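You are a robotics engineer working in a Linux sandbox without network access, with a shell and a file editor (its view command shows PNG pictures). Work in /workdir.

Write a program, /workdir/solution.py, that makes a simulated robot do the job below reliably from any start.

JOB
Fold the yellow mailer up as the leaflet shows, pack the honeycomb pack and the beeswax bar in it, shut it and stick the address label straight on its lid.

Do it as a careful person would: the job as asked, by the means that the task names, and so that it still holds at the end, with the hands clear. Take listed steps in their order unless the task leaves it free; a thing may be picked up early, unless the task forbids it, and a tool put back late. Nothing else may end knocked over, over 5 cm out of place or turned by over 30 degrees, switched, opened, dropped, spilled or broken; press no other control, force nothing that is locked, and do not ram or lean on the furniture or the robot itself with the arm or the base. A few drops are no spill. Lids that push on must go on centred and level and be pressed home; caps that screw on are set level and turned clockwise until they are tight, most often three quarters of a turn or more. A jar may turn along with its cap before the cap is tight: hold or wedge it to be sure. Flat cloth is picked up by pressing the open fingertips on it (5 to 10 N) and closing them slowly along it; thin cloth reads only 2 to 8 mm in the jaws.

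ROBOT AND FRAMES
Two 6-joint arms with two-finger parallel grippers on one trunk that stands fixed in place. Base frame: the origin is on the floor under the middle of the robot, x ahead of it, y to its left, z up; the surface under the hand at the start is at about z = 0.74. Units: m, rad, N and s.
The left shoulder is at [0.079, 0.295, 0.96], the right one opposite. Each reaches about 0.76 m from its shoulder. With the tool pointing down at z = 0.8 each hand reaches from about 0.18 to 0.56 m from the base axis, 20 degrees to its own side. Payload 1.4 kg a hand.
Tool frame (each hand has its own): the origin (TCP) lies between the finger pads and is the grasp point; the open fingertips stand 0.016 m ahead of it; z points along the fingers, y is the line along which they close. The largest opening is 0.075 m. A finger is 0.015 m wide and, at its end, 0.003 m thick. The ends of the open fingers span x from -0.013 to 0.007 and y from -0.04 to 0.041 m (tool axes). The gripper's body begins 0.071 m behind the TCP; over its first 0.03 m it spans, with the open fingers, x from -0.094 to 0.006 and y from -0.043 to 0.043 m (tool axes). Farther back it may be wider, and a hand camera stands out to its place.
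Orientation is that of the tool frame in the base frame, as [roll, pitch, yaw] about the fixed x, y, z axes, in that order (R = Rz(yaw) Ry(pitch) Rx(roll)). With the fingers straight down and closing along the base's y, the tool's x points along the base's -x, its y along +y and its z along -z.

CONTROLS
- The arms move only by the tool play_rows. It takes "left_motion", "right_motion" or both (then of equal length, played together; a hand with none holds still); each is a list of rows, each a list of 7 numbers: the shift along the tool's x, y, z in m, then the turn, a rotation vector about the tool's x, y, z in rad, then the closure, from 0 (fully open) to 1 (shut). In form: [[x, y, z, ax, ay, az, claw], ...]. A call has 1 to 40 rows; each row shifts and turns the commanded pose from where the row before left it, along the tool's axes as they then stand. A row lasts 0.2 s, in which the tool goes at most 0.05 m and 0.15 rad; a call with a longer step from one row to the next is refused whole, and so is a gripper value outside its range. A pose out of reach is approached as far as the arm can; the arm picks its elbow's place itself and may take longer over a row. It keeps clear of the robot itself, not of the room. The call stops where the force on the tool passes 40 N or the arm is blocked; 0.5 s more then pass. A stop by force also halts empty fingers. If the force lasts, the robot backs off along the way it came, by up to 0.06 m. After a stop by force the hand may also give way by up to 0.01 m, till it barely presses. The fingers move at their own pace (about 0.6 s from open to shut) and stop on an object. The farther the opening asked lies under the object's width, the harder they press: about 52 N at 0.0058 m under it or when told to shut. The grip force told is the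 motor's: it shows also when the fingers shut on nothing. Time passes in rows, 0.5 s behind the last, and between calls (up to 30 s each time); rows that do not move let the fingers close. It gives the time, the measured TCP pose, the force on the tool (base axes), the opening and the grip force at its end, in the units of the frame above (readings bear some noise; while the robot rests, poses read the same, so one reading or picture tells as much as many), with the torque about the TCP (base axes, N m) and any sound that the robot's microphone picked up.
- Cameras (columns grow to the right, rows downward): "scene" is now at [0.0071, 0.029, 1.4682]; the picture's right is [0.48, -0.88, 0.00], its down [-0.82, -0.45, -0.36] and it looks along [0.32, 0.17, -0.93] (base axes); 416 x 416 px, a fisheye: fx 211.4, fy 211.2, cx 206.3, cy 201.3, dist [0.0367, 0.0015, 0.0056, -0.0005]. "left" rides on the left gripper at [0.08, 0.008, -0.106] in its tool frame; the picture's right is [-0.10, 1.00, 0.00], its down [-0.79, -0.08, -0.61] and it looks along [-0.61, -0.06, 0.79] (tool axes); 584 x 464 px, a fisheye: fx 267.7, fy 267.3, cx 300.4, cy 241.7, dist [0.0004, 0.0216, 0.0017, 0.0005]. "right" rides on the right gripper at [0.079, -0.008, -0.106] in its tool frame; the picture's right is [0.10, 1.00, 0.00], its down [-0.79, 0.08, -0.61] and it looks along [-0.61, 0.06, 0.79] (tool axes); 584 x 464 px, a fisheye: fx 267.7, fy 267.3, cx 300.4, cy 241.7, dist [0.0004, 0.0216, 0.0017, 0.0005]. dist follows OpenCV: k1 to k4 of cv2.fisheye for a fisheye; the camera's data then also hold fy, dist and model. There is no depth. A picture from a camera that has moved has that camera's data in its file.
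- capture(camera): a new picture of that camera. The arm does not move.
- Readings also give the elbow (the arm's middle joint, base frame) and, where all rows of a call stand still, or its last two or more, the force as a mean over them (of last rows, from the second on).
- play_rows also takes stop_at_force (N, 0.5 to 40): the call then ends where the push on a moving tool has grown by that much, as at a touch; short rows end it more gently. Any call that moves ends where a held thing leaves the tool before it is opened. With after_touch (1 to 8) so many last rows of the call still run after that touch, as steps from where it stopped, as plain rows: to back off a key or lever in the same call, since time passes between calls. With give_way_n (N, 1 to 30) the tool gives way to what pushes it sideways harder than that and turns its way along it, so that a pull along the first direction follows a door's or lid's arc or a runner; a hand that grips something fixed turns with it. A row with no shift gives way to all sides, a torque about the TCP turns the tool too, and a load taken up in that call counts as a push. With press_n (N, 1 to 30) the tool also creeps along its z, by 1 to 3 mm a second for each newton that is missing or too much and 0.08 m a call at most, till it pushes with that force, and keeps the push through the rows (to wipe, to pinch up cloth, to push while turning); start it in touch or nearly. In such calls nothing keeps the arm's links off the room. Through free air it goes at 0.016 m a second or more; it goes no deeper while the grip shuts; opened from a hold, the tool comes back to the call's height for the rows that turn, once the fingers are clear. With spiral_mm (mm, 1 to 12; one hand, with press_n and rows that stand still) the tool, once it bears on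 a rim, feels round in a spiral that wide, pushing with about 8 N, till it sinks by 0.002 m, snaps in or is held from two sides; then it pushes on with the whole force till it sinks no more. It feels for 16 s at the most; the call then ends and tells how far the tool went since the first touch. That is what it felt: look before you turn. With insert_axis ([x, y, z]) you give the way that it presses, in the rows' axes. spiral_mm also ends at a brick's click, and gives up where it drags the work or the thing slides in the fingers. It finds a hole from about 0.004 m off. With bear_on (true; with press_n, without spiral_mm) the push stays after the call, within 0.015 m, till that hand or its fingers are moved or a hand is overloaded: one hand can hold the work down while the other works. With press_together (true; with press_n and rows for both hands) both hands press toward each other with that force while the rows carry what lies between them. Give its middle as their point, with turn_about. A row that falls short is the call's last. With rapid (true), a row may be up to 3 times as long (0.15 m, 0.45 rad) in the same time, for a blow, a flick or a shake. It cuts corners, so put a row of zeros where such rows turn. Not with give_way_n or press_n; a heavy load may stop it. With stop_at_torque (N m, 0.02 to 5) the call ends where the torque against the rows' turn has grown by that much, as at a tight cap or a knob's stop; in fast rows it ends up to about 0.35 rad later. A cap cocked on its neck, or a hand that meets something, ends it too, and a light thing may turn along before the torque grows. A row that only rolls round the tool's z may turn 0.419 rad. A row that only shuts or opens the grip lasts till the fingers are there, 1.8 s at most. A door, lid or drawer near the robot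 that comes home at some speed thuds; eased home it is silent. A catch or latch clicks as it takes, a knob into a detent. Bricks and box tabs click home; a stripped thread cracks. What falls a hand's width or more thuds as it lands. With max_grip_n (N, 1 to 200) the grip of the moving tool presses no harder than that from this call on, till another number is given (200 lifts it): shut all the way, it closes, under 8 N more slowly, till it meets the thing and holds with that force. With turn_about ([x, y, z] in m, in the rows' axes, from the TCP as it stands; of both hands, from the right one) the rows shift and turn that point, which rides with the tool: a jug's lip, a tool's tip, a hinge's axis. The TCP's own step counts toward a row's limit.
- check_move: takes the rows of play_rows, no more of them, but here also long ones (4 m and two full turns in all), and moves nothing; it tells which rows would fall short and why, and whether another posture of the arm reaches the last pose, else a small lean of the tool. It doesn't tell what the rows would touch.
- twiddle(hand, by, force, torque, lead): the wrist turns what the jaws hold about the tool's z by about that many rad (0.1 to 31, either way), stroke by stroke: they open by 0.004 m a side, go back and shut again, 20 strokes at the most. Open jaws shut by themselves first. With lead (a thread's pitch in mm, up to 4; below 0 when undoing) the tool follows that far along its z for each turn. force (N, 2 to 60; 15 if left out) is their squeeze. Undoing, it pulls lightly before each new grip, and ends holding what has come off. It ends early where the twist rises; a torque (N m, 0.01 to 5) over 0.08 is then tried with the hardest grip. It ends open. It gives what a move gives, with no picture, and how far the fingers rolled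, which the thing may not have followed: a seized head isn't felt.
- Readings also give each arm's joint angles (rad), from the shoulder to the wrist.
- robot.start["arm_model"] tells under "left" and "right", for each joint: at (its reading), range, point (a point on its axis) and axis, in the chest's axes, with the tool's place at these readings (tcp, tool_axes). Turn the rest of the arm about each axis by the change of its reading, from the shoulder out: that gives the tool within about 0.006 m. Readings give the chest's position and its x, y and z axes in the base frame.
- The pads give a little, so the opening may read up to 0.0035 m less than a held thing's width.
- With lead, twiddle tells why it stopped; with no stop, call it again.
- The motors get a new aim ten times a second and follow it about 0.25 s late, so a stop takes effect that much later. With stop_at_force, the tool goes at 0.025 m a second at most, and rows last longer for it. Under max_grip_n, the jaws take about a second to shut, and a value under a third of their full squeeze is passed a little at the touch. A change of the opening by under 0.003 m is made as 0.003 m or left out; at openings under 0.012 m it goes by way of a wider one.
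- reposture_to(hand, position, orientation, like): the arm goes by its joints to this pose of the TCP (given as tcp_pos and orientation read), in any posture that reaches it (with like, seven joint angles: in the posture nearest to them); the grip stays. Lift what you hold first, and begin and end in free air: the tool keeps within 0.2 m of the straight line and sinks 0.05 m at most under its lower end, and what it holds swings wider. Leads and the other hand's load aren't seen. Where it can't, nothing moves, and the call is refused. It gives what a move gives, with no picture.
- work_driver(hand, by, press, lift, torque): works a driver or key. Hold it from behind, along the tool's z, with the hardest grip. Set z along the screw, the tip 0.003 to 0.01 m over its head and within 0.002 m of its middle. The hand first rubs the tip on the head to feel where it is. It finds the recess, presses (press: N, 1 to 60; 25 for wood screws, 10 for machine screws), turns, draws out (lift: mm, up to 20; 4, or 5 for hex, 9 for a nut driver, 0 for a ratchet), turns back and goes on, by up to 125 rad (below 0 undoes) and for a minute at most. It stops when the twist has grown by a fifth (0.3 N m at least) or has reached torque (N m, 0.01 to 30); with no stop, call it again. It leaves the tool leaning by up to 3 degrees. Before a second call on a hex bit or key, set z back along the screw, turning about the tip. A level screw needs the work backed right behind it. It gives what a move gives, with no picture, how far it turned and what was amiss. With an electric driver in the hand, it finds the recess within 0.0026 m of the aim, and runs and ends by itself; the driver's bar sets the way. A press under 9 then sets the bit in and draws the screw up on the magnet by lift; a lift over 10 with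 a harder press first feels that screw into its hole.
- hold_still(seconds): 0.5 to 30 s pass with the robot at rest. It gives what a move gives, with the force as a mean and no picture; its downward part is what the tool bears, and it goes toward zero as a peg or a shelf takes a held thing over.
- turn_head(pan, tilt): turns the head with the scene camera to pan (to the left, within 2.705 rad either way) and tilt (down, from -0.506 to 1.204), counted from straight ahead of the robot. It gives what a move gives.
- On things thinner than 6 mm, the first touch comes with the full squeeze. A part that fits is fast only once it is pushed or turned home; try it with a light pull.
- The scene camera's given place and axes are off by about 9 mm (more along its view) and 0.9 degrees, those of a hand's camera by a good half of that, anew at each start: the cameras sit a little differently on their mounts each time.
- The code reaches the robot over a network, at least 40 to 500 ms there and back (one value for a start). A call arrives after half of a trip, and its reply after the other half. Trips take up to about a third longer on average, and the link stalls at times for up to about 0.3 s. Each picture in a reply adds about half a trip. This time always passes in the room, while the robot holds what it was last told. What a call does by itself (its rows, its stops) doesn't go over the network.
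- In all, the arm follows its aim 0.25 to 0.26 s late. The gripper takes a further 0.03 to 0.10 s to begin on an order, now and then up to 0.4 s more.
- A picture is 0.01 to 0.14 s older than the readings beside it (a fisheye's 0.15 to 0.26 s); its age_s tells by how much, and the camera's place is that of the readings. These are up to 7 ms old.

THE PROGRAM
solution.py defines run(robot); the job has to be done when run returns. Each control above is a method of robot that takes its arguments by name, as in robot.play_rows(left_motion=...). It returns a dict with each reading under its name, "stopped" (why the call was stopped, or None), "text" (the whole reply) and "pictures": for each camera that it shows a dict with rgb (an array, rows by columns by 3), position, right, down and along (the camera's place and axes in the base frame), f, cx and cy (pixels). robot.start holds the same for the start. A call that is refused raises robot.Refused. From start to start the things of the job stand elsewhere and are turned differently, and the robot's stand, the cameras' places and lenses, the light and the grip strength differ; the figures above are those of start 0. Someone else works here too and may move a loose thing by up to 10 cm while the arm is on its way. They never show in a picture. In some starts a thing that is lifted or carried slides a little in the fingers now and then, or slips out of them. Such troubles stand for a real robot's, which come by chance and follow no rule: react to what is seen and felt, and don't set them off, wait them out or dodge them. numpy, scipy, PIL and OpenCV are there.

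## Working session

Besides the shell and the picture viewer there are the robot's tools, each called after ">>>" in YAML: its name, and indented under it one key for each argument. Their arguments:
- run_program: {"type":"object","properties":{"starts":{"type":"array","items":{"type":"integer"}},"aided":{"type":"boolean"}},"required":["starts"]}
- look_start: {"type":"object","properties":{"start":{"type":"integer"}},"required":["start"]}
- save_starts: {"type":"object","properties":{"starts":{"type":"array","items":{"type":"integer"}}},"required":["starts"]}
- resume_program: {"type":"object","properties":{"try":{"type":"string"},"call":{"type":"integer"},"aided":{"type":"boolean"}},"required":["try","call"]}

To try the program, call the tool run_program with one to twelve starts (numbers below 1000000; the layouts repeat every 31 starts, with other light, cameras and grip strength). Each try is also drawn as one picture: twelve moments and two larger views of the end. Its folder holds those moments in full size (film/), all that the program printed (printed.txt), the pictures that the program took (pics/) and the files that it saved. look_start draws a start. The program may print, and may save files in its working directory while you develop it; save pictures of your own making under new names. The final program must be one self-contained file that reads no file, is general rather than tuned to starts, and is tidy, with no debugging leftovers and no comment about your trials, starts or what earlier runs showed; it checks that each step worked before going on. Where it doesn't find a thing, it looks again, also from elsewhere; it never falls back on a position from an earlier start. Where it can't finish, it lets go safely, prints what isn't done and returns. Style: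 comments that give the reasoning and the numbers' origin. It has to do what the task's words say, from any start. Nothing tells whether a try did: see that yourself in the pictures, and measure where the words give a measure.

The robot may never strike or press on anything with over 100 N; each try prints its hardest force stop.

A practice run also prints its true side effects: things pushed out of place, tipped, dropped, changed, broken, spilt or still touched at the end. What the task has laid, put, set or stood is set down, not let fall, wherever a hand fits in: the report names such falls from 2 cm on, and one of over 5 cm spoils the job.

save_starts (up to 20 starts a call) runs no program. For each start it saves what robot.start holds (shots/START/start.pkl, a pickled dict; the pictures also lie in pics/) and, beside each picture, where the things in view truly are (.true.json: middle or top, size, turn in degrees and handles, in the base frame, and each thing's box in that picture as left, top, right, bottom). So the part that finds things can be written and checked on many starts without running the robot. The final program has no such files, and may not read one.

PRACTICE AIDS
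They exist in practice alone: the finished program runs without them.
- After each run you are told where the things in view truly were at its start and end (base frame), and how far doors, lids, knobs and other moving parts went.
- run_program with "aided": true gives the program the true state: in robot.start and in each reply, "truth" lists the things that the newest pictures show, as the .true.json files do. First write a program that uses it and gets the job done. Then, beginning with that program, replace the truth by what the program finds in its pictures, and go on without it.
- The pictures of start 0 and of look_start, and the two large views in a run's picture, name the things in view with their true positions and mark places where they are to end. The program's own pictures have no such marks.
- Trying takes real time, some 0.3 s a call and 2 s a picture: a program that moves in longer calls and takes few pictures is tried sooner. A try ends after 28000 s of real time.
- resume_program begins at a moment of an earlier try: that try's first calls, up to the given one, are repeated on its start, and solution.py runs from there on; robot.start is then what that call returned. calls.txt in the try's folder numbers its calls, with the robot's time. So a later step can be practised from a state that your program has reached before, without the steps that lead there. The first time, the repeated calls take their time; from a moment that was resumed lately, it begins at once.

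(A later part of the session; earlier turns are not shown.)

```bash
cd /workdir/dev; cat p_work.py p_run.py x_dev.py mk.py lg.sh dry.py dry2.py e.py
```

```text
class Upset(Exception):
    """A step has gone wrong in a way that a fresh look and another try may mend."""


class Unfinished(Exception):
    """The job cannot go on."""


OTHER = {"left": "right", "right": "left"}
# the front edge of the robot's trunk, on which the arms stand
TRUNK = skin(block((0.1, 0.14), (-0.4, 0.4), (0.85, 0.9)), 0.015)
# Of each thing: its size in mm, the height it lies at, its kind of colour, and the side of the table where the search begins.
THINGS = {"feeder": ((120, 112, 76), TABLE, "dark", -0.3), "label": ((50, 80, 0.2), TABLE + 0.0755, "white", -0.3),
          "bar": ((75, 32, 20), TABLE, "yellow", 0.3), "pack": ((84, 57, 27), TABLE, "pale", 0.3)}


def gap(points, tree):
    return min(tree.query(points, distance_upper_bound=0.04)[0].min(), 0.04)


def near(a, b, metres, degrees, symmetry=360):
    """Whether two poses lie within some distance and angle of each other."""
    return np.hypot(a.x - b.x, a.y - b.y) < metres and abs((a.yaw - b.yaw + symmetry / 2) % symmetry - symmetry / 2) < degrees


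class Room:
    """How much room a hand has, as a part of what it needs: 25 mm to the robot, 10 mm to card and things, 15 mm over the table."""

    def __init__(self, arm, hard, soft):
        self.arm = arm
        self.hard, self.soft = cKDTree(np.vstack([TRUNK] + hard)), cKDTree(np.vstack([TRUNK] + soft))

    def at(self, q, claw, tips=True):
        """Without tips, the fingers' ends may come down to the table."""
        points = self.arm.shape(q, claw)
        low = points[:, 2] if tips else points[np.linalg.norm(points - self.arm.aim_at(q, claw).p, axis=1) > 0.06, 2]
        return min(gap(points, self.hard) / 0.025, gap(points, self.soft) / 0.01, (low.min() - TABLE) / 0.015)

    def best(self, choices, aims=lambda choice: choice, least=-1.0):
        """The first of the choices whose aims are all in reach and have room, else the one that has most."""
        best = (least, None)
        for choice in choices:
            room = 1.0
            for aim in aims(choice):
                q = self.arm.posture(aim)
                room = min(room, least if q is None else self.at(q, aim.claw, False))
                if room <= best[0]:
                    break
            if room > best[0]:
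                best = (room, choice)
            if room >= 1:
                break
        if best[0] < 0.8: print("tight", self.arm.name, round(best[0], 2))  # dev
        if best[1] is None:
            raise Upset(f"the {self.arm.name} hand does not reach there")
        return best[1]


class Worker:
    """What all steps need: moving through free air, pressing, pinching, and knowing where things are."""

    def __init__(self, robot):
        self.rig = Rig(robot)
        self.arms = self.rig.arms
        self.eyes = Eyes(self.rig)
        # only the middle of the first search: the blank is looked for within 35 cm of it, turned any way
        self.box = Box(0.45, 0, 0)
        self.things = {}
        self.table = None

    def room(self, hand, folds=(), beside=None, but=()):
        """The room left by the things and the card (but for those named), by the card in further states (folds),
        and by the other hand at some aims (beside)."""
        other = self.arms[OTHER[hand]]
        beside = [other.aim] if beside is None else beside
        soft = [fold if isinstance(fold, np.ndarray) else self.box.standing(fold, but) for fold in (None, *folds)]
        soft += [thing.points() for name, thing in self.things.items() if name not in but]
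        return Room(self.arms[hand], [other.sweep(beside)] if beside else [], soft + ([self.table.wall] if self.table else []))

    def travel(self, hand, goal, rest=0):
        """Go through free air. Lines between postures stay in reach; detours lead over the top or round by the shoulder."""
        arm, room, out = self.arms[hand], self.room(hand), -SIGN[hand]
        start = arm.aim
        posture = lambda aim, q=arm.q_home: arm.solve(aim.tip(), aim.R, q)[0]
        first, last = arm.q_goal, posture(goal)
        enough = min(1, room.at(first, start.claw) * 0.9, room.at(last, goal.claw) * 0.9)
        lifts = np.array([(0, 0, 0), (0, 0, 0.06), (0, 0, 0.13), (-0.05, out * 0.06, 0.08), (0, out * 0.12, 0.1), (0, 0, 0.22)])
        outs, ins = [posture(start.but(lift), first) for lift in lifts], [posture(goal.but(lift), last) for lift in lifts]
        middles = [[]] + [[posture(Aim([0.33, out * 0.33, TABLE + z], DOWN, 0))] for z in (0.16, 0.26)]
        routes = [[first, a] + middle + [b, last] for a in outs for b in ins for middle in middles]
        known = {}

        def leg(a, b):
            if (id(a), id(b)) not in known:
                postures = np.linspace(a, b, int(np.abs(b - a).max() / 0.05) + 2)
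                known[id(a), id(b)] = min(room.at(q, start.claw if a is first else goal.claw) for q in postures)
            return known[id(a), id(b)]

        best = (-np.inf, None)
        for route in sorted(routes, key=lambda route: np.linalg.norm(np.diff(route, axis=0), axis=1).sum()):
            least = np.inf
            for a, b in zip(route, route[1:]):
                least = min(least, leg(a, b))
                if least <= best[0]:
                    break
            else:
                best = (least, route)
                if least >= enough:
                    break
        if best[0] < enough: print("tight travel", hand, round(best[0], 2), round(enough, 2))  # dev
        path = []
        for a, b in zip(best[1], best[1][1:]):
            p, q = arm.aim_at(a, 0), arm.aim_at(b, 0)
            rows = max(np.linalg.norm(q.p - p.p) / 0.04, np.linalg.norm(rotvec(p.R.T @ q.R)) / 0.125, np.abs(b - a).max() / 0.15)
            path += [arm.aim_at(q, start.claw if a is first else goal.claw) for q in np.linspace(a, b, int(np.ceil(rows - 0.02)) + 1)[1:]]
        self.rig.go(hand, *path, goal, step=0.049, turn=0.148, rest=rest)

    def press(self, hand, aim, force):
        """Touch first, then bear on: a fingertip that is loaded in the air runs sideways."""
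        low = aim.but(-UP * 0.002)
        self.rig.go(hand, aim.but(UP * 0.004), low, low, low.but(push=-UP * force), step=0.006, rest=1)
        self.show("press", hand)  # dev

    def pressing(self, hand, points):
        """Ways to press on some points with the lowest corner of the shut fingertips, upright hands first."""
        turns = [tool(rz(yaw) @ Y, rz(yaw) @ -X, lean, pitch) for yaw in sorted(range(-120, 121, 20), key=lambda yaw: abs(yaw - 10 * SIGN[hand]))
                 for pitch in (0, 15, 30, 42) for lean in (0, -15, 15, -30, 30, -42, 42)]
        return [[Aim(p, R, 1, corner(R)) for p in points] for R in sorted(turns, key=lambda R: round(R[2, 2], 3)) if R[2, 2] < -0.63]

    def pinch(self, hand, aim, depth=0.03, shut=None):
        """Come along the fingers, and shut them on card."""
        self.travel(hand, aim.but(-aim.R[:, 2] * depth))
        self.confirm()
        self.rig.go(hand, aim, step=0.015)
        self.rig.go(hand, shut or aim.but(claw=1), rest=1)
        self.show("pinched", hand)  # dev
        self.check_pinch(hand)

    def check_pinch(self, hand):
        # card of 2.6 mm reads 1.3 to 2.5 mm, since the pads give
        if self.arms[hand].width < 0.0007:
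            raise Upset(f"the {hand} hand has no card between its fingers")

    def let_go(self, hand, depth=0.045):
        aim = self.arms[hand].aim.but(claw=claw(25), push=np.zeros(3), twist=np.zeros(3))
        self.rig.go(hand, aim, rest=2, max_grip_n=200)
        self.rig.go(hand, aim.but(-aim.R[:, 2] * depth), step=0.02)

    def stow(self, *hands):
        """Let go of the card, and take the hands out of the scene camera's view of the table."""
        for hand in hands or HANDS:
            arm, aside = self.arms[hand], Aim([0.22, -SIGN[hand] * 0.52, 0.97], rz(-SIGN[hand] * 40) @ DOWN, 1)
            if arm.aim.claw == 1 and arm.width > 0.0007 and not len(arm.load):
                self.let_go(hand)
            elif arm.aim.push.any():
                slack = arm.aim.but(push=np.zeros(3))
                self.rig.go(hand, slack, slack.but(-slack.R[:, 2] * 0.01 + UP * 0.015))
            if not np.allclose(arm.aim.p, aside.p, atol=0.03):
                self.travel(hand, aside)

    def views(self):
        """Pictures of the table to search in: straight ahead, then with the head turned other ways."""
        self.stow()
        yield self.eyes.view()
        for pan, tilt in ((0.5, 1.1), (-0.5, 1.1), (0, 0.9)):
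            self.rig.robot.turn_head(pan=pan, tilt=tilt)
            self.rig.wait(0.5)
            view = self.eyes.view()
            self.rig.robot.turn_head(pan=0, tilt=1.2)
            yield view

    def glance(self, view, reach=0.13, turns=range(-35, 36, 5)):
        """Find the mailer in a picture: where it was, or else nearby. Tells whether it was seen."""
        loose = {name: 8 for name, angle in self.box.angles.items() if angle}
        box, found = view.refine(self.box, "yellow", loose)
        other, better = view.refine(view.match(self.box, "yellow", reach, turns)[0], "yellow", loose, (8, 5, 3, 2))
        if better > 1.2 * found:
            box, found = other, better
        self.seen(view, box, found)  # dev
        if found > 0.35:
            self.box = self.box.at(box.x, box.y, box.yaw)
        return found > 0.35

    def look(self, *panels):
        """Find the mailer, how far some of its panels are folded, and whatever else has been moved. Gives the picture."""
        for view in self.views():
            seen = self.glance(view)
            angles = {name: view.fold(self.box, name) for name in panels}
            if not seen or any(angle != self.box.angles[name] for name, angle in angles.items()):
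                self.box.angles.update(angles)
                seen = self.glance(view, 0.35, range(-180, 180, 6))
            if seen:
                gone = [name for name, thing in self.things.items() if thing.base == TABLE and view.misses(thing)]
                for name in gone + ["label"] * ("feeder" in gone and "label" in self.things):
                    self.find(name, view)
                return view
        raise Unfinished("the mailer was not found")

    def confirm(self):
        """The mailer may have been moved while a hand was on its way."""
        if self.eyes.view().misses(self.box):
            raise Upset("the mailer is not where it was")

    def spot(self, view, name, reach):
        """A thing's place in one picture, or None."""
        size, base, kind, side = THINGS[name]
        known = [] if name == "label" else [self.box] + [thing for other, thing in self.things.items() if other != name]
        thing, _ = view.match(self.things.get(name, Thing(0.45, side, 0, size, base)), kind, reach, range(0, 180, 10), known)
        # the silhouette changes with the place, so it is drawn anew where the thing was found
        thing, score = view.match(thing, kind, 0.04, range(-8, 9, 4), known)
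        thing, found = view.refine(thing, kind, radii=(5, 3, 2) if view.source[0] == "scene" else (12, 7, 4, 2))
        self.spotted(view, name, thing, score, found)  # dev
        return thing if score > 0.42 and found > 0.25 else None

    def find(self, name, view=None):
        for view in itertools.chain([view] if view else [], self.views()):
            thing = self.spot(view, name, 0.4)
            if thing:
                self.things[name] = thing
                return thing
        raise Unfinished(f"the {name} was not found")

    def viewpoints(self, hand, count):
        """Postures of many kinds from which a hand's camera sees the blank in the half of its picture that the fingers leave free."""
        arm, room, middle, chosen = self.arms[hand], self.room(hand), self.box.p(*PIVOT), []
        out = np.degrees(np.arctan2(*(middle - arm.point[0])[1::-1]))
        for turn, lean, pitch, back in qmc.Halton(4, seed=len(self.eyes.sights)).random(300):
            R = rz(out + 160 * turn - 80) @ tool(Y, -X, 70 * lean - 35, 45 * pitch)
            aim = Aim(middle - R @ (unit([-0.35, 0, 1]) * (0.22 + 0.11 * back) + [0.08, 0, -0.122]), R, 1)
            q = arm.posture(aim)
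            if q is not None and aim.p[2] > TABLE + 0.07 and room.at(q, 1) >= 1:
                chosen.append((q, aim))
                if len(chosen) == count:
                    break
        while chosen:
            chosen.sort(key=lambda choice: np.abs(choice[0] - arm.q_goal).max())
            yield chosen.pop(0)[1]

    def calibrate(self, count):
        """The readings are some degrees off. The blank's known outline, seen from many postures, tells by how much."""
        eyes, todo, view = self.eyes, list(HANDS), self.look()
        eyes.blanks.append(self.box)
        eyes.sight(view)
        for _ in range(5):
            hand, before, first = todo[0], self.box, len(eyes.sights)
            for aim in self.viewpoints(hand, count):
                self.travel(hand, aim, rest=1)
                eyes.sight(eyes.view(hand))
            view = self.look()
            # the pictures count only if the blank has lain still meanwhile
            if near(before, self.box, 0.004, 1) and len(eyes.sights) >= first + count // 2:
                todo.pop(0)
            else:
                del eyes.sights[first:]
                eyes.blanks.append(self.box)
            eyes.sight(view)
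            if not todo:
                eyes.calibrate()
                for arm in self.arms.values():
                    arm.aim = arm.aim_at(arm.q_goal, arm.aim.claw)
                self.box = eyes.blanks[-1]
                return
        raise Unfinished("the hands' cameras did not see the blank well")


def run(robot):
    job = Job(robot)
    steps = job.steps()
    for k, (_, step) in enumerate(steps):
        try:
            step()
        except (Upset, Unfinished, robot.Refused) as trouble:
            print(f"Stopped: {trouble}. Not done: {'; '.join(name for name, _ in steps[k:])}.")
            job.stow()
            return
    print("The mailer is folded, packed, shut and labelled.")

import time, pickle, os, base64, io, zlib, traceback
np.set_printoptions(precision=1, suppress=True, linewidth=170)
_log=open('log.txt','w')
def print(*a):
    _log.write(' '.join(str(x) for x in a)+'\n'); _log.flush()
def pname(n):
    n=n[14:]
    return {'front wall':'front','back wall':'back','tuck flap':'tuck'}.get(n) or n.replace('lid wing','wing').replace('wall top','top').replace(' wall','')
def short(n): return n if ' ' not in n else n[0].upper()+''.join(w[0] for w in n.split()[1:])
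class Dev:
    gauge=(0j,1+0j); things={}; first=0; true=None; shown={}; rec=[]; calls=0; job=None; extra=''
def read_truth(reply):
    T=reply.get('truth')
    if not T: return
    if Dev.true is None: Dev.true=Box(0,0,0)
    T=[dict(t) for t in T]
    for t in T:
        for k in('centre','pivot'):
            if k in t: c=Dev.gauge[0]+Dev.gauge[1]*complex(*t[k][:2]); t[k]=[round(c.real,4),round(c.imag,4),t[k][2]]
        if 'yaw' in t: t['yaw']=round(t['yaw']+np.degrees(np.angle(Dev.gauge[1])),1)
    B=Dev.true; P=[];Q=[]
    for t in T:
        if t['name']=='yellow mailer': B.x,B.y=t['centre'][:2]; B.yaw=t['yaw']; B.tilt=t['tilt']; P.append((0,0)); Q.append(t['centre'][:2])
        elif 'now' in t: B.angles[pname(t['name'])]=t['now']
        else:
            for n in THINGS:
                if t['name'].endswith(n) and 'centre' in t:
                    o=Dev.things.get(n); Dev.things[n]=t
                    if o and n!='label' and Dev.job and n in Dev.job.things and np.linalg.norm(np.subtract(o['centre'],t['centre']))>0.004: print('  MOVED',n,o['centre'],o['yaw'],'->',t['centre'],t['yaw'],t['tilt'])
    fr=B.frames()
    for t in T:
        if 'now' in t:
            n=pname(t['name']); R,o=fr[n]; a=PANELS[n][1]
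            if n in('front','back','lid','tuck') or n.split()[1] in('outer','top','inner'): P.append((R@[*a,0]+o)[:2]/1000); Q.append(t['pivot'][:2])
    if len(P)>=4:
        P=np.array(P)@[1,1j];Q=np.array(Q)@[1,1j]; r=np.sum((Q-Q.mean())*np.conj(P-P.mean())); r/=abs(r); o=Q.mean()-r*P.mean()
        B.x,B.y,B.yaw=o.real,o.imag,np.degrees(np.angle(r))
def snap(job,q,w):
    b=Dev.true or job.box
    if b: Dev.rec.append(dict(q=q,w=w,box=(b.x,b.y,b.yaw,dict(b.angles)),tag=job.tag))
class Spy:
    def __init__(s,r): s.r=r; s.start=r.start; s.Refused=r.Refused
    def __getattr__(s,n):
        def f(**k):
            o=getattr(s.r,n)(**k); Dev.calls+=1; read_truth(o)
            for l in o['text'].split('\n'):
                if any(w in l for w in('sound','heard','click','thud','slip','left the')): print('  >>',l[:200])
            if Dev.job and n!='capture':
                for q,w in o.get('trace',[({h:np.array(o[h+'_joint angles'])[JOINTS] for h in HANDS},{h:o[h+'_grip_width'] for h in HANDS})]): snap(Dev.job,q,w)
            return o
        return f
def show(job,tag,*hands):
    B=Dev.true
    if B is None: return
    o=[f'{len(Dev.rec)-1} {tag}']; M=job.box
    for h in hands:
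        a=job.arms[h]; o.append(f"{h[0]}:{M.local(a.where())} lag{M.R.T@(a.where()-a.aim.p)*1000} F{M.R.T@a.force}"+(f" w{a.width*1000:.1f} g{job.rig.reply[h+'_finger_force']:.0f}" if job.rig.reply[h+'_finger_force']>1 else ''))
    d=M.local(B.p(0,0,0)); dy=(B.yaw-M.yaw+180)%360-180
    if np.hypot(*d[:2])>1.5 or abs(dy)>0.7: o.append(f'M({d[0]:.0f},{d[1]:.0f},{dy:.0f})')
    if getattr(B,'tilt',0): o.append(f'tilt{B.tilt}')
    for n,v in B.angles.items():
        if abs(v-Dev.shown.get(n,0))>=1.5: o.append(f'{short(n)}={v:.0f}'); Dev.shown[n]=v
    print(*o)
Job.show=show; Job.tag=''
def misses(rig,paths):
    for hand in paths:
        a=rig.arms[hand]
        if a.miss>0.002: print("out of reach",a.name,np.round(a.aim.p*1000),round(a.miss,4),np.degrees(a.q_goal))
        a.miss=0.0
Rig.misses=misses
def planned(job,view):
    print("stations",[(round(b.x,3),round(b.y,3)) for b in job.stations.values()])
    pickle.dump(dict(lens=view.lens,p=view.p,R=view.R,box=(job.box.x,job.box.y,job.box.yaw),things={n:(t.x,t.y,t.yaw,t.size,t.base) for n,t in job.things.items()}),open('plan.pkl','wb'))
Job.planned=planned
wrap=lambda a,m=360:(a+m/2)%m-m/2
def seen(job,view,box,found):
    B=Dev.true
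    if B is None: print('  look',round(box.x*1000),round(box.y*1000),round(box.yaw,1),f'found{found:.2f}'); return
    e=B.local(box.p(0,0,0)); m=job.box.local(B.p(0,0,0))
    print(f'  look ({B.x*1000:.0f},{B.y*1000:.0f},{B.yaw:.0f}) err({e[0]:.1f},{e[1]:.1f},{wrap(box.yaw-B.yaw):.1f}) found{found:.2f} moved({m[0]:.0f},{m[1]:.0f},{wrap(B.yaw-job.box.yaw):.0f})',
          *[f'{short(n)}{box.angles[n]:.0f}/{B.angles[n]:.0f}' for n in PANELS if abs(box.angles[n]-B.angles[n])>8])
    Dev.views.append(dict(tag=job.tag,lens={k:v for k,v in view.lens.items()},p=view.p,R=view.R,true=(B.x,B.y,B.yaw,dict(B.angles)),belief=(job.box.x,job.box.y,job.box.yaw,dict(job.box.angles)),q={h:(a.q,a.width) for h,a in job.arms.items()}))
def spotted(job,view,name,thing,score,found):
    t=Dev.things.get(name)
    print(f'  spot {view.source[0]} {name} ({thing.x*1000:.0f},{thing.y*1000:.0f},{thing.yaw:.0f}) score{score:.2f} found{found:.2f}',
          f"err({(thing.x-t['centre'][0])*1000:.1f},{(thing.y-t['centre'][1])*1000:.1f},{wrap(thing.yaw-t['yaw'],180):.1f})" if t else '')
def measured(job,view,bodies,held,found):
    t=Dev.things.get('label')
    print('  held',held,f'found{found:.2f}',bodies[0].mean(0)*1000,t and (t['centre'],t['yaw'],t['tilt']))
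Job.seen=seen;Job.spotted=spotted;Job.measured=measured;Dev.views=[]
_cal=Job.calibrate
def calibrate(job,count):
    _cal(job,count);B=Dev.true;print('  cal',len(job.eyes.sights),'res',np.sqrt(np.mean(job.eyes.res**2)).round(2),'worst',np.sqrt(np.mean(job.eyes.res**2,1)).max().round(2))
    if B:
        r=np.exp(1j*np.radians(job.box.yaw-B.yaw));o=complex(job.box.x,job.box.y)-r*complex(B.x,B.y);print('  gauge',round((job.box.x-B.x)*1000,1),round((job.box.y-B.y)*1000,1),round(wrap(job.box.yaw-B.yaw),1))
        Dev.gauge=(o+r*Dev.gauge[0],r*Dev.gauge[1]);Dev.things={};job.rig.wait(0.5)
Job.calibrate=calibrate
class Saver(pickle.Pickler):
    def persistent_id(s,o):
        if isinstance(o,Spy): return 'robot'
        if isinstance(o,type) and globals().get(o.__name__) is o and o.__module__==Job.__module__: return o.__name__
        if isinstance(o,np.ndarray) and o.ndim==3 and o.dtype==np.uint8: return 'None'
        if isinstance(o,View): return 'None'
class Loader(pickle.Unpickler):
    def persistent_load(s,n): return s.robot if n=='robot' else globals().get(n)
def save_state(job,name):
    f=io.BytesIO(); Saver(f).dump(dict(gauge=Dev.gauge,true=Dev.true,things=Dev.things,shown=Dev.shown,job=job))
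    pickle.dump(dict(calls=Dev.calls,data=zlib.compress(f.getvalue())),open(f'state_{name}.pkl','wb'))
EXPECT=dict(rbe=['right back ear'],lbe=['left back ear'],lfe=['left front ear'],rfe=['right front ear'],front=['front'],lr=['left inner'],rr=['right inner'],rw=['right wing'],lw=['left wing'])
def run(robot):
    global RUN
    t0=time.time(); robot=Spy(robot)
    if STATE and robot.start['time']>0:
        RUN,st=STATE[min(STATE,key=lambda t:abs(t-robot.start['time']))]; st=pickle.loads(base64.b64decode(st)); L=Loader(io.BytesIO(zlib.decompress(st['data']))); L.robot=robot; d=L.load()
        Dev.gauge=d.get('gauge',Dev.gauge); Dev.first=Dev.calls=st['calls']; Dev.true,Dev.things,Dev.shown,job=d['true'],d['things'],d['shown'],d['job']
    else: job=Job(robot)
    Dev.job=job
    try:
        for name,(_,f) in zip(NAMES,job.steps()):
            if name not in RUN: continue
            save_state(job,name); job.tag=name; print('==',name,job.rig.reply['time'],Dev.calls,round(time.time()-t0)); f(); job.show('done')
            if Dev.true and name in EXPECT:
                bad=[(k,Dev.true.angles[k]) for k in EXPECT[name] if Dev.true.angles[k]<70]
                if bad: print('FAILED',bad); break
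        else: print('== DONE',job.rig.reply['time'],Dev.calls,round(time.time()-t0))
        save_state(job,'end')
    except Exception as e:
        print('FAILED',repr(e)); print(traceback.format_exc()[-900:] if not isinstance(e,(Unfinished,Upset)) else '')
    finally:
        pickle.dump(dict(rec=Dev.rec,err={h:a.err for h,a in job.arms.items()}),open('rec.pkl','wb')); pickle.dump(Dev.views,open('views.pkl','wb'))
NAMES='find bring rbe front lfe lbe rfe lc rc lr rr pack rw lw tuck close label'.split()
"""mk.py FROM TO [RUN:START:FROM:TO ...] : dev solution; fresh starts run stages FROM..TO, resumed tries run their own"""
import sys,re,glob,base64,pickle,os
os.chdir('/workdir/dev')
src=''.join(open(f).read() for f in('p_core.py','p_box.py','p_see.py','p_plan.py','p_work.py','p_job.py','x_dev.py'))
names=re.search(r"NAMES='(.*?)'",src)[1].split()
span=lambda a,b:names[names.index(a):names.index(b)+1]
S={}
for arg in sys.argv[3:]:
    r,s,a,b=arg.split(':');d=f'/workdir/runs/{int(r):03d}_start{s}';raw=open(f'{d}/state_{a}.pkl','rb').read()
    t=float(re.search(rf'^== {a} (\S+)',open(d+'/log.txt').read(),re.M)[1]);S[t]=(span(a,b),base64.b64encode(raw).decode())
    print('resume',os.path.basename(d),'call',pickle.loads(raw)['calls'],'time',t)
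open('../solution.py','w').write(src+f'\nRUN={span(*sys.argv[1:3])}\nSTATE={S!r}\n')
# compact log of a run: lg.sh RUN:START [from-stage [to-stage]] 
d=$(ls -d /workdir/runs/$(printf %03d ${1%%:*})_start${1##*:})
awk -v a="${2:-init}" -v b="${3:-zzz}" '/^== /{if(p&&s==b)exit; s=$2; if(s==a)p=1} p' $d/log.txt | grep -v "${X:-^pitch\|^hold\| let \|located$}" | sed -E 's/([0-9])\.[0-9]? /\1 /g; s/([0-9])\.[0-9]?\]/\1]/g; s/\[ +/[/g; s/ +/ /g; s/ \]/]/g; s/ w0 g3[0-9]//g; s/np.float64//g' | cut -c1-${W:-190}
"""kinematic stand-in for the robot: checks reach, row limits and clearances"""
import sys,os,pickle,importlib.util,numpy as np
from scipy.spatial.transform import Rotation as Rot
os.makedirs('/tmp/dry',exist_ok=True);os.chdir('/tmp/dry')
def loadsol(path='/workdir/solution.py'):
    sp=importlib.util.spec_from_file_location('sol',path);m=importlib.util.module_from_spec(sp);sp.loader.exec_module(m);return m
class Fake:
    dry=1
    class Refused(Exception): pass
    def __init__(s,S,start):
        s.S=S;s.start=start;s.r=dict(start,text='');s.t=0;s.n=0
        s.a={h:S.Arm(h,start) for h in('left','right')};s.w={h:0.075 for h in s.a};s.real={h:a.q for h,a in s.a.items()}
        row=S.Arm.row;s.plan={h:[] for h in s.a}
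        def spy(a,aim):
            o=row(a,aim);s.plan[a.name].append((o,a.q_goal,aim));return o
        S.Arm.row=spy
    def load(s,job):
        for h,a in job.arms.items(): s.a[h].cmd=a.cmd;s.real[h]=s.a[h].q=a.q_goal;s.w[h]=0.075*(1-a.aim.claw);s.r.update({h+'_joint angles':list(np.insert(a.q_goal,2,0)),h+'_grip_width':s.w[h]})
    def play_rows(s,left_motion=None,right_motion=None,**k):
        s.n+=1;M={h:r for h,r in(('left',left_motion),('right',right_motion)) if r};n=len(left_motion or right_motion);assert n<=40;tr=[]
        for i in range(n):
            for h,rows in M.items():
                r=np.array(rows[i]);assert np.linalg.norm(r[:3])<=0.05 and np.linalg.norm(r[3:6])<=0.15 and 0<=r[6]<=1,r
                a=s.a[h];p,R=a.cmd;p=p+R@r[:3];R=R@s.S.rot(r[3:6]);a.cmd=(p,R);s.w[h]=0.075*(1-r[6])
                for o,q,aim in s.plan[h]:
                    if o is rows[i]: s.real[h]=q;a.last=aim
            tr.append((dict(s.real),dict(s.w)))
        for h in M:
            a=s.a[h];q=list(s.real[h]);p,R=a.chain(s.real[h])[:2];q.insert(2,0);z=a.last.p[2]
            s.r.update({h+'_tcp_pos':list(p),h+'_orientation':list(Rot.from_matrix(R).as_euler('xyz')),h+'_joint angles':q,h+'_grip_width':s.w[h],h+'_wrist_force':list(np.array([0,0,max(0,(0.7425-z)*3000)])-a.last.push)})
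            s.plan[h]=s.plan[h][-200:]
        s.t+=0.2*n+0.8;s.r.update(stopped=None,time=s.t);return dict(s.r,trace=tr[::-2][::-1])
    def reposture_to(s,**k): return dict(s.r)
    def hold_still(s,seconds): s.t+=seconds;return dict(s.r)
    def turn_head(s,**k): return dict(s.r)
    def capture(s,camera): return dict(s.r)
if __name__=='__main__':
    S=loadsol();f=Fake(S,pickle.load(open(f'/workdir/shots/{sys.argv[1]}/start.pkl','rb')))
    S.run(f);print('time',round(f.t),'calls',f.n)
    os.system('grep "reach" log.txt | head -12; python3 /workdir/dev/view.py /tmp/dry')
"""dry2.py RUN:START FROM TO : run stages kinematically from a saved state (looks are stubbed)"""
import sys,os,pickle,io,zlib,numpy as np
sys.path.insert(0,'/workdir/dev')
from dry import *
S=loadsol();r,st=sys.argv[1].split(':');d=f'/workdir/runs/{int(r):03d}_start{st}'
f=Fake(S,pickle.load(open(f'/workdir/shots/{int(st)%31}/start.pkl','rb')))
f.r.update(left_finger_force=0,right_finger_force=0,heard='click, click')
raw=pickle.load(open(f'{d}/state_{sys.argv[2]}.pkl','rb'));L=S.Loader(io.BytesIO(zlib.decompress(raw['data'])));L.robot=S.Spy(f);D=L.load();job=D['job'];S.Dev.job=job;S.Dev.true=D['true'];f.load(job)
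for h,a in job.arms.items(): f.r.update({h+'_tcp_pos':list(a.p),h+'_orientation':list(Rot.from_matrix(a.R).as_euler('xyz'))})
S.Job.glance=lambda s,*a,**k:s.box; S.Job.look=lambda s,*a,**k:s.box
S.Job.find=lambda s,n,*a:s.things[n]; S.Job.spot=lambda s,v,n,r:s.things[n]
class V:
    def fit(s,make,spread,*a): make(np.zeros(len(spread))); return np.zeros(len(spread)),None,1.0
    def __getattr__(s,n): return lambda *a,**k:1.0
S.Eyes.view=lambda s,*a:V()
on=False
for name,g in S.stages(job):
    on|=name==sys.argv[2]
    if on: job.tag=name;S.print('==',name,round(f.t));g()
    if name==sys.argv[3]: break
print('time',round(f.t),'calls',f.n)
pickle.dump(dict(rec=S.Dev.rec,err={h:a.err for h,a in job.arms.items()}),open('rec.pkl','wb'))
os.system('grep "reach\|tight" log.txt | head -20')
def stages(job):
    def init():
        for h in HANDS: job.rig.anchor(h)
        job.rig.robot.turn_head(pan=0,tilt=1.2)
    def L(f,*a): return lambda:(job.look(),f(*a))
    def survey(): job.survey(); job.make_room()
    def shift():
        b=job.stations[1];job.pinch_wall('left'); job.let_go('right'); job.park('right'); job.carry('left',b.x,b.y,b.yaw); job.bear_down('left')
    def go():
        b=job.stations[2];job.carry('left',b.x,b.y,b.yaw);job.let_go('left');job.park()
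    def peel(): job.way=job.peel()
    return [('init',init),('cal',lambda:job.calibrate(8)),('survey',survey),('bring',job.bring),('cal2',lambda:job.calibrate(6)),
      ('rbe',L(job.back_ear,'right')),('cf',L(job.crack_front)),('front',L(job.front)),('lfe',L(job.front_ear,'left')),('lbe',L(job.back_ear,'left')),
      ('lc',L(job.crack_side,'left')),('swap',L(job.park,'right')),('rfe',L(job.front_ear,'right')),('rc',L(job.crack_side,'right')),
      ('raise',L(job.raise_back)),('lr',L(job.roll,'left')),('shift',L(shift)),('rr',L(job.roll,'right')),('go',L(go)),('pack',L(job.pack)),
      ('rw',L(job.wing,'right')),('lw',L(job.wing,'left')),('tuck',L(job.tuck)),('close',L(job.close)),('label',L(peel)),('lay',lambda:job.lay(job.way)),('look',job.look)]
```

```bash
cd /workdir/dev; sed -n 1,400p p_job.py
```

```text
GOODS = ("bar", "pack")
# Card creeps under load: in this many seconds a fold that is held has set as far as it will.
SETTLE = 7.0
# friction of card on the table
SLIDING = 0.5


def sprung(angle):
    """Where a crease comes to rest after a fold to this angle. A right angle thus takes a fold of about 160 degrees."""
    return max(0.6 * (angle - 13), 0)


class Job(Worker):
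    """The steps of the job. Places on the mailer are in its own axes, in mm."""

    def __init__(self, robot):
        super().__init__(robot)
        self.stations, self.route = {}, None
        # the farthest that the lid and the tuck flap have been folded
        self.most = {"lid": 0, "tuck": 0}

    def steps(self):
        """The ears are folded while the walls beside them leave room for a hand; the order is otherwise the leaflet's."""
        fold = lambda panel, action, *args: lambda: self.attempt(panel, action, *args)
        return [("find the things", self.survey),
                ("slide the blank into reach", self.prepare),
                ("fold the right back ear", fold("right back ear", self.back_ear, "right")),
                ("fold the front wall", fold("front", self.front)),
                ("fold the left front ear", fold("left front ear", self.front_ear, "left")),
                ("fold the left back ear", fold("left back ear", self.back_ear, "left")),
                ("fold the right front ear", fold("right front ear", self.front_ear, "right")),
                ("lift the left side's edge", fold(None, self.crack_side, "left")),
                ("lift the right side's edge", fold(None, self.crack_side, "right")),
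                ("raise the back wall and lock the left side", fold("left outer", self.left_wall)),
                ("lock the right side", fold("right outer", self.right_wall)),
                ("pack the goods", self.pack),
                ("fold the right wing", fold("right wing", self.wing, "right")),
                ("fold the left wing", fold("left wing", self.wing, "left")),
                ("fold the tuck flap", fold(None, self.tuck)),
                ("shut the lid", fold(None, self.close)),
                ("stick the label on", self.label)]

    def attempt(self, panel, action, *args):
        """Do a step, look whether its panel stands, and try again if not."""
        for _ in range(4):
            try:
                action(*args)
                trouble = None
            except Upset as upset:
                trouble = upset
            self.look(*[panel] * (panel is not None))
            if panel and self.box.angles[panel] < 70:
                trouble = trouble or "the card has sprung back"
            if trouble is None:
                return
            print("RETRY", trouble, panel and self.box.angles[panel])  # dev
        raise Unfinished(trouble)

    # ---- making room

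    def survey(self):
        for hand in HANDS:
            self.rig.anchor(hand)
        self.rig.robot.turn_head(pan=0, tilt=1.2)
        self.calibrate(8)
        view = self.look()
        for name in THINGS:
            self.find(name, view)
        self.table = table = Table(view, [self.box, *self.things.values()])
        fixed, loose = [self.things["feeder"], self.things["label"]], [self.things[name] for name in GOODS]
        # both hands reach all folds with the mailer 0.39 to 0.44 m ahead; the left hand does most at the lid
        flat = table.station(FLAT_WORK, fixed, loose, (0.4, 0), (0.03, 0.08))
        self.stations = {"flat": flat, "roll": table.station(ROLL_WORK, fixed, [], (flat.x, flat.y), (0.03, 0.05)),
                         "lid": table.station(LID_WORK, fixed, [], (0.39, 0.07), (0.02, 0.02))}
        self.route = Route(table, fixed, loose, flat)
        self.planned(view)  # dev

    def prepare(self):
        """The errors of the readings change with the posture, so they are measured once more where the work is done."""
        self.attempt(None, self.bring, 0.008, 2.5)
        self.calibrate(6)

    def clear_way(self):
        """Goods that lie where the blank or the hands have to go are set down farther out."""
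        used = [body for box in self.route.poses(self.box) for body in box.bodies()]
        used += [placed(work, box) for work, box in zip((FLAT_WORK[len(BLANK):], ROLL_WORK, LID_WORK), self.stations.values())]
        used, shoulder = distance(fill(used)), self.arms["left"].point[0, :2]
        for name in sorted(GOODS, key=lambda name: -self.things[name].y):
            thing = self.things[name]
            if look_up(used, thing.points()).min() < 0.012:
                others = self.table.clearance([other for key, other in self.things.items() if key != name])
                room = np.minimum.reduce([used - 0.07, others - 0.08, self.table.inside - 0.065, np.zeros_like(used)])
                reach = np.maximum(np.abs(np.linalg.norm(RASTER - shoulder, axis=2) - 0.35) - 0.06, 0) + np.maximum(0.29 - RASTER[..., 0], 0)
                cost = 20 * (reach - room) + np.linalg.norm(RASTER - [thing.x, thing.y], axis=2)
                self.shift(name, thing.at(*RASTER.reshape(-1, 2)[cost.argmin()], 0), 0.015)

    def bring(self, metres=0.025, degrees=6):
        """Slide the blank to its station, stroke by stroke, unless it lies that near it."""
        for _ in range(14):
            self.clear_way()
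            if near(self.box, self.stations["flat"], metres, degrees):
                return
            poses = self.route.poses(self.box)
            # the rest of the way in equal strokes of up to 60 degrees or 18 cm
            strokes = np.ceil((len(poses) - 1) / 6)
            self.drag(poses[:int(np.ceil((len(poses) - 1) / strokes)) + 1])
            self.look()
        raise Unfinished("the blank could not be slid into place")

    def drag(self, poses, force=8.0):
        """Slide the blank through some poses. One hand's fingertips cannot turn it, so both hands press, far apart."""
        tracks = np.array([placed(self.box.spots(), box) for box in poses])
        free = self.table.clearance([self.things["feeder"], self.things["label"]])
        spare = np.minimum(look_up(self.table.inside, tracks).min(0) - 0.02, look_up(free, tracks).min(0) - 0.09)
        cost = {}
        for hand, arm in self.arms.items():
            # an upright hand works from 0.27 to 0.46 m from its shoulder; farther out it has to lean
            reach = np.linalg.norm((tracks - arm.point[0])[..., :2], axis=2)
            short = np.minimum.reduce([spare, reach.min(0) - 0.27, tracks[..., 0].min(0) - 0.28, spare * 0])
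            cost[hand] = np.maximum(reach.max(0) - 0.46, 0) ** 2 * 8 - 10 * short
        between = (tracks[:, :, None, 1] - tracks[:, None, :, 1]).min(0)
        score = np.minimum(between, 0.22) - 0.1 * between - cost["left"][:, None] - cost["right"]
        paths = {}
        for hand, spot in zip(HANDS, np.unravel_index(np.argmax(score), score.shape)):
            turns = [tool(SIGN[hand] * Y, -X, 15, pitch) for pitch in range(0, 51, 3)]
            paths[hand] = self.room(hand, beside=[]).best([Aim(p, R, 1, corner(R)) for p in tracks[:, spot]] for R in turns)
        for hand in HANDS:
            self.travel(hand, paths[hand][0].but(UP * 0.02))
        if self.eyes.view().misses(self.box):
            return
        self.rig.move({hand: [path[0].but(-UP * 0.002), path[0].but(push=-UP * force)] for hand, path in paths.items()}, step=0.01)

        def pull(a, b):
            # the table's friction is fed forward, or the soft arms would trail by a centimetre or two; the fingers bend by 4 mm more
            way = (b.p - a.p) / max(np.linalg.norm(b.p - a.p), 0.002)
            return b.but(way * 0.004, push=(SLIDING * way - UP) * force)

        self.rig.move({hand: [pull(a, b) for a, b in zip(path, path[1:])] for hand, path in paths.items()}, step=0.012, rest=1)
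        self.box = goal = poses[-1]
        self.show("dragged", *HANDS)  # dev
        # the card creeps under the fingertips and falls a tenth behind; on the last stroke the hands go on by what is missing
        ends = {hand: path[-1] for hand, path in paths.items()}
        for _ in range(3 * near(goal, self.stations["flat"], 0.001, 0.1)):
            if not self.glance(self.eyes.view()) or near(self.box, goal, 0.004, 1.2) or not near(self.box, goal, 0.04, 15):
                break
            before, ends = ends, {hand: aim.but(p=goal.p(*self.box.local(aim.p))) for hand, aim in ends.items()}
            self.rig.move({hand: [pull(before[hand], aim)] for hand, aim in ends.items()}, step=0.008, rest=1)
            self.box = goal
        self.rig.move({hand: [aim.but(push=-UP * force), aim, aim.but(UP * 0.03)] for hand, aim in ends.items()})

    # ---- folds that begin flat on the table

    def hold(self, hand, spots, work, folds=()):
        """Pin the card to the table at one of some spots, leaning so as to leave room for the other hand's aims (work)
        and for the card on its way (folds). 18 N give the card a hold of 9 N on the table."""
        poses = self.pressing(hand, [self.box.p(*spot, CARD) for spot in spots])
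        # a later spot in the list counts as 8 degrees more of lean
        ranked = sorted(((np.degrees(np.arccos(-aim.R[2, 2])) + 8 * k, aim) for aims in poses for k, aim in enumerate(aims)), key=lambda pair: pair[0])
        aim = self.room(hand, folds, work).best([aim for _, aim in ranked], lambda aim: [aim, aim.but(UP * 0.02)])
        print("hold", self.box.local(aim.p), aim.R[:, 2], aim.R[:, 0])  # dev
        self.travel(hand, aim.but(UP * 0.02))
        self.confirm()
        self.press(hand, aim, 18)

    def against(self, hand, *path, **options):
        """Push along the table while the hand that holds the card pushes back as hard, so that the card stays put."""
        other = self.arms[OTHER[hand]].aim
        back = [other.but(push=np.r_[-aim.push[:2], other.push[2]]) for aim in path]
        self.rig.move({hand: path, OTHER[hand]: back}, **options)

    def swing(self, hand, name, hinge, camera, least, marks):
        """Gives aims for the outer finger of the half open hand along an arc about a crease that lies on the table. They push
        toward the crease (push) and round it (drive). The hand is pitched just enough to reach the arc's marks."""
        hinge, out, camera = self.box.p(*hinge, CARD / 2), self.box.R @ [*PANELS[name][2], 0], self.box.R @ camera

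        def arc(pitch, angle, radius, push=0.0, lean=10, opening=30, drive=0.0):
            R = tool(-out, camera, lean, pitch)
            c, s = np.cos(np.radians(angle)), np.sin(np.radians(angle))
            along, normal = out * c + UP * s, out * s - UP * c
            return Aim(hinge + (along * radius + normal * CARD / 2) / 1000, R, claw(opening), fingertip(R, out, opening), -along * push - normal * drive)

        return partial(arc, self.room(hand, beside=[], but=[name]).best(range(least, 51, 3), lambda pitch: [arc(pitch, *mark) for mark in marks]))

    def crack(self, hand, arc, length, top, push):
        """A flat panel leaves no gap for a finger. Its edge is lifted by friction, which sets the crease by about 10 degrees.
        Gives the table's height as the finger has felt it."""
        arm, start = self.arms[hand], arc(0, length + 6)
        self.travel(hand, start.but(UP * 0.025))
        for push in push * np.array([1, 1.25, 1.5]):
            self.rig.go(hand, start.but(UP * 0.02), start.but(UP * 0.012), start.but(UP * 0.003), start.but(-UP * 0.002), step=0.006, rest=1)
            level = UP * (arm.where()[2] - start.p[2])
            # the finger stays on the table while the push grows, or it would ride over the edge
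            self.against(hand, *[arc(0, length - 1, push).but(level - UP * deep / 1000) for deep in (2.2, 2.0, 1.7, 1.4, 1.1)])
            self.show("pushed", hand, OTHER[hand])  # dev
            self.against(hand, arc(0, length - 1, push).but(level),
                         *[arc(a, length - 1, push).but(level + UP * (0.001 + a / 12000)) for a in np.linspace(5, top, 7)])
            self.show("cracked", hand)  # dev
            # with no edge to bear on, the push carries the finger on
            slipped = (arm.where() - arm.aim.p) @ unit(arm.aim.push) > 0.0085
            self.against(hand, arc(top, length + 7).but(level), arc(top / 2, length + 9).but(level))
            if not slipped:
                return level
        raise Upset("the finger slips off the card's edge")

    def over_fold(self, hand, name, arc, radius, angle, drive):
        """The finger, once under a panel, takes it over the top, holds it there, and lets it come back."""
        path = [arc(a, radius, 0, np.clip(32 - a / 5, 10, 20), 30, drive) for a in np.linspace(60, angle, 9)]
        self.against(hand, arc(48, radius - 1, 1, 20, 30, drive), *path, step=0.012)
        self.show("folded", hand)  # dev
        self.rig.wait(SETTLE)
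        self.against(hand, *[arc(a, radius + 2) for a in np.linspace(angle - 10, 70, 5)], step=0.02)
        self.rig.go(hand, self.arms[hand].aim.but(UP * 0.03))
        self.box.angles[name] = 90

    def back_ear(self, side):
        self.bring()
        s, name, length, radius, angle = SIGN[side], side + " back ear", 53.8, 42, 157
        marks = [(0, length + 7, 0, 20), (45, radius, 0, 20), (90, radius), (130, radius), (angle, radius)]
        arc, level = self.swing(side, name, (s * 94.7, 82), -Y, 10, marks), np.zeros(3)
        self.hold(OTHER[side], [(-s * 55, 25), (-s * 70, 30)], [arc(*mark) for mark in marks], [{name: a} for a in np.linspace(0, angle, 16)])
        if self.box.angles[name] < 20:
            # an upright blade meets the edge with its whole end, which grips best
            level = self.crack(side, self.swing(side, name, (s * 94.7, 82), -Y, 0, [(0, length + 9), (42, length)]), length, 42, 8)
        else:
            self.travel(side, arc(0, length + 12, 0, 20).but(UP * 0.03))
        self.rig.go(side, arc(0, length + 5, 0, 20).but(level + UP * 0.002), step=0.008, rest=1)
        self.against(side, *[arc(a, length - 4 - a / 4, 3.5, 20).but(level + UP * 0.002) for a in range(0, 37, 6)], step=0.01)
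        self.show("raised", side)  # dev
        self.over_fold(side, name, arc, radius, angle, 0)

    def crack_side(self, side):
        """The finger takes the inner wall's edge between its two tabs."""
        self.bring()
        s, marks = SIGN[side], [(0, 70), (52, 61)]
        arc = self.swing(side, side + " inner", (s * 157, -7), -Y, 0, marks)
        self.hold(OTHER[side], [(-s * 20, 5), (-s * 40, 22)], [arc(*mark) for mark in marks])
        self.crack(side, arc, 61, 52, 11)
        self.rig.go(side, self.arms[side].aim.but(UP * 0.02))
        self.box.angles[side + " top"] = 10

    def on_ear(self, side, back, pitch, opening):
        """The hand astride a back ear that is folded in, with the back wall at some angle."""
        name = side + " back ear"
        p = self.box.on(name, (SIGN[side] * 130.7, 93, 0), {"back": back, name: 90})[0]
        return Aim(p, self.box.R @ tool(X, -Y, 0, pitch), claw(opening))

    def least_pitch(self, side):
        return self.room(side, beside=[], but=[side + " back ear"]).best(range(0, 31, 3), lambda pitch: [self.on_ear(side, 0, pitch, 30)])

    def crack_front(self):
        """The front wall's crease is too stiff for a lift by friction. So the left hand pins the wall to the table,
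        and the right hand swings all the rest of the blank up by an ear."""
        box, angle = self.box, 42
        ear, hinge = self.on_ear("right", 0, self.least_pitch("right"), 30), box.p(0, -59, CARD / 2)
        turn = lambda a: rot(box.R @ X * np.radians(a))
        tipped = lambda *angles: [ear.but(claw=1).turned(hinge, turn(a)) for a in np.linspace(*angles)]
        self.hold("left", [(-15, -81)], tipped(0, angle, 3), [(placed(FACES["floor"], box) - hinge) @ turn(angle + 5).T + hinge])
        self.pinch("right", ear)
        pin = self.arms["left"].aim.but(push=np.zeros(3))
        self.rig.go("right", *tipped(0, angle, 13), step=0.012, rest=12)
        self.show("tipped", "left", "right")  # dev
        # the pin goes before the blank is laid back, or the crease would be bent flat again
        self.rig.go("right", *tipped(angle, 20, 4), step=0.02)
        self.rig.go("left", pin, pin.but(UP * 0.035))
        self.rig.go("right", *tipped(20, 0, 4), step=0.015)
        box.angles["front"] = 16
        self.let_go("right")
        self.look()

    def front(self):
        self.bring()
        if self.box.angles["front"] < 15:
            self.crack_front()
            self.bring()
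        radius, angle = 45.5, 152
        marks = [(0, 64, 0, 25, 50), (0, radius, 0, 25, 50), (45, radius, 0, 20), (90, radius), (130, radius), (angle, radius)]
        arc = self.swing("left", "front", (-62, -59), -X, 18, marks)
        self.hold("right", [(40, 22), (60, 22)], [arc(*mark) for mark in marks], [{"front": a} for a in np.linspace(0, angle, 16)])
        self.travel("left", arc(*marks[0]).but(UP * 0.029))
        self.rig.go("left", arc(*marks[0]).but(UP * 0.004), step=0.01)
        self.against("left", arc(0, radius + 2, 1, 25, 50).but(UP * 0.004), step=0.008)
        self.against("left", *[arc(a, radius, 3, 25 - a / 8, 50 - a / 2, min(a / 5, 3)).but(UP * 0.003) for a in range(0, 37, 6)], step=0.01)
        self.show("raised", "left")  # dev
        # the crease yields at about 180 N mm, which is 4 N at the finger
        self.over_fold("left", "front", arc, radius, angle, 4)

    def front_ear(self, side):
        """The ear stands in the air, so the hand pinches it and turns it with the wrist. The wall is held a little short
        of upright, which keeps the ear's lower edge off the floor."""
        self.bring()
        box, s, name, last = self.box, SIGN[side], side + " front ear", 156

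        def aim(angle, opening=0):
            p, R = box.on(name, (s * 130.7, -96, 0), {"front": 87, name: angle})
            x, z = R[:, 0] * -s, R[:, 1]
            return Aim(p, np.c_[x, cross(z, x), z], claw(opening))

        # the wrist's range may not reach back to the ear's angle; the closing jaws then turn the ear the first bit
        now = box.angles[name] - 3
        astride = lambda angle: aim(angle, 45).but(p=aim(now).p)
        first = self.room(side, beside=[], but=[name, "front"]).best(np.arange(now, now + 43, 3), lambda angle: [astride(angle)])
        work = [astride(first)] + [aim(angle, 15) for angle in np.linspace(30, last, 13)]
        self.hold(OTHER[side], [(-s * 40, 22), (-s * 60, 22)], work, [{name: 45}, {name: 90}])
        self.pinch(side, astride(first), shut=aim(first))
        for angles in ((first, 90), (90, last)):
            self.rig.go(side, *[aim(angle) for angle in np.linspace(*angles, 7)], step=0.01, turn=0.14)
            self.show("ear", side)  # dev
            self.check_pinch(side)
            box.angles[name] = sprung(angles[1])
        self.rig.wait(SETTLE)
        self.rig.go(side, *[aim(angle) for angle in np.linspace(last, 90, 6)], step=0.015, turn=0.14)
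        box.angles[name] = 90
        self.let_go(side, 0.03)

    # ---- the side walls

    def raise_back(self):
        """A pinch is rigid and the wrist tilts only so far, so the hands take turns at the ears. The right one ends holding."""
        box, least = self.box, max(self.least_pitch(side) for side in HANDS)
        turns = int(np.ceil((90 - box.angles["back"]) / (52 - least)))
        turn, side = (90 - box.angles["back"]) / turns, HANDS[turns % 2]
        first = max(least, 47 - turn)
        for _ in range(turns):
            back = box.angles["back"]
            self.pinch(side, self.on_ear(side, back, first, 30))
            self.stow(OTHER[side])
            self.rig.go(side, *[self.on_ear(side, back + b, first + b, 0).but(push=-UP * 5) for b in np.linspace(0, turn, 9)], step=0.012)
            box.angles["back"] = back + turn
            self.show("up", side)  # dev
            self.check_pinch(side)
            side = OTHER[side]

    def bear_down(self, hand):
        """A hand that pinches a side of the box presses it down, and twists so as to press the far side down too."""
        aim = self.arms[hand].aim
        self.rig.go(hand, aim.but(R=rot(self.box.R @ Y * -SIGN[hand] * 0.06) @ aim.R, push=-UP * 10), rest=1)
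        self.show("bear", hand)  # dev

    def roll(self, side):
        """Curl a side's three panels up and over the ears, and squeeze them till the tabs click into the floor's slots."""
        box, s, arm = self.box, SIGN[side], self.arms[side]

        def aim(x, z, lean, opening):
            R = box.R @ tool(-s * X, -Y, lean, 30)
            return Aim(box.p(s * x, -14, z), R, claw(opening), fingertip(R, box.R @ (-s * X), opening))

        self.travel(side, aim(232, 34, 35, 0))
        self.rig.go(side, aim(227, 7, 35, 0), step=0.012)
        # The inner fingertip goes under the lifted edge and up the outer wall. Over the top the jaws open, so that
        # it rides down the inner wall while the outer finger keeps the outer wall upright.
        path = [(213, 7, 35, 0), (206, 22, 35, 0), (194, 35, 35, 0), (178, 47, 35, 0), (150, 68, 38, 0), (120, 82, 40, 15), (98, 84, 40, 35),
                (78, 78, 40, 50), (64, 62, 40, 52), (60, 48, 30, 46), (59, 34, 15, 42), (61, 24, 0, 39), (73, 15, 0, 27)]
        for part in (path[:4], path[4:8], path[8:]):  # dev
            self.rig.go(side, *[aim(*at) for at in part], step=0.008); self.show(str(part[-1][:2]), side)  # dev
        #final self.rig.go(side, *[aim(*at) for at in path], step=0.008)
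        clicks = self.rig.clicks
        for z in (10, 8, 8):
            # only a pinch low down brings the tabs over the slots; three layers of card then read under 10.5 mm
            self.rig.go(side, aim(76, z + 1, 0, 26), aim(94.5, z, 0, 0), step=0.004, rest=3, max_grip_n=200)
            self.show("shut", side)  # dev
            if arm.width < 0.0105:
                # a light grip lets the fingers slide, and they wipe the inner wall down into the slots
                self.rig.go(side, aim(94.5, z, 0, 0), rest=2, max_grip_n=7)
                self.rig.go(side, aim(94.5, 4, 0, 0).but(push=arm.aim.R[:, 2] * 18), step=0.004, rest=2)
                self.show("wiped", side)  # dev
                self.rig.go(side, aim(94.5, 6, 0, 0))
                if self.rig.clicks > clicks:
                    break
        self.rig.go(side, aim(82, 7, 0, 25), rest=2, max_grip_n=200)
        self.rig.go(side, aim(82, 75, 0, 25), rest=1)
        box.angles.update({f"{side} {name}": 90 for name in ("outer", "top", "inner")})
        if self.rig.clicks > clicks:
            # the fingertips' long edge goes across the wall's top and presses its high inner edge down
            top = Aim(box.p(s * 92, -10, 60), box.R @ tool(Y, s * X), 1)
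            self.rig.go(side, top.but(UP * 0.013), rest=1)
            self.press(side, top, 15)

    def left_wall(self):
        """The back wall would spring back, so it is held till the left side has locked its ear in."""
        if self.box.angles["back"] == 0:
            self.bring()
        try:
            self.raise_back()
            self.bear_down("right")
            self.roll("left")
        finally:
            self.stow()
            self.look("left outer", "back")

    def carry(self, goal):
        """Pinch the left wall, and slide the box by it."""
        on_wall = lambda box: Aim(box.p(-94.5, -20, 34), box.R @ tool(X, -Y, 0, 30), claw(35))
        self.pinch("left", on_wall(self.box), 0.045)
        self.rig.go("left", on_wall(goal).but(claw=1), step=0.012, turn=0.05, rest=1)
        self.box = self.box.at(goal.x, goal.y, goal.yaw)
        self.show("carried", "left")  # dev

    def right_wall(self):
```

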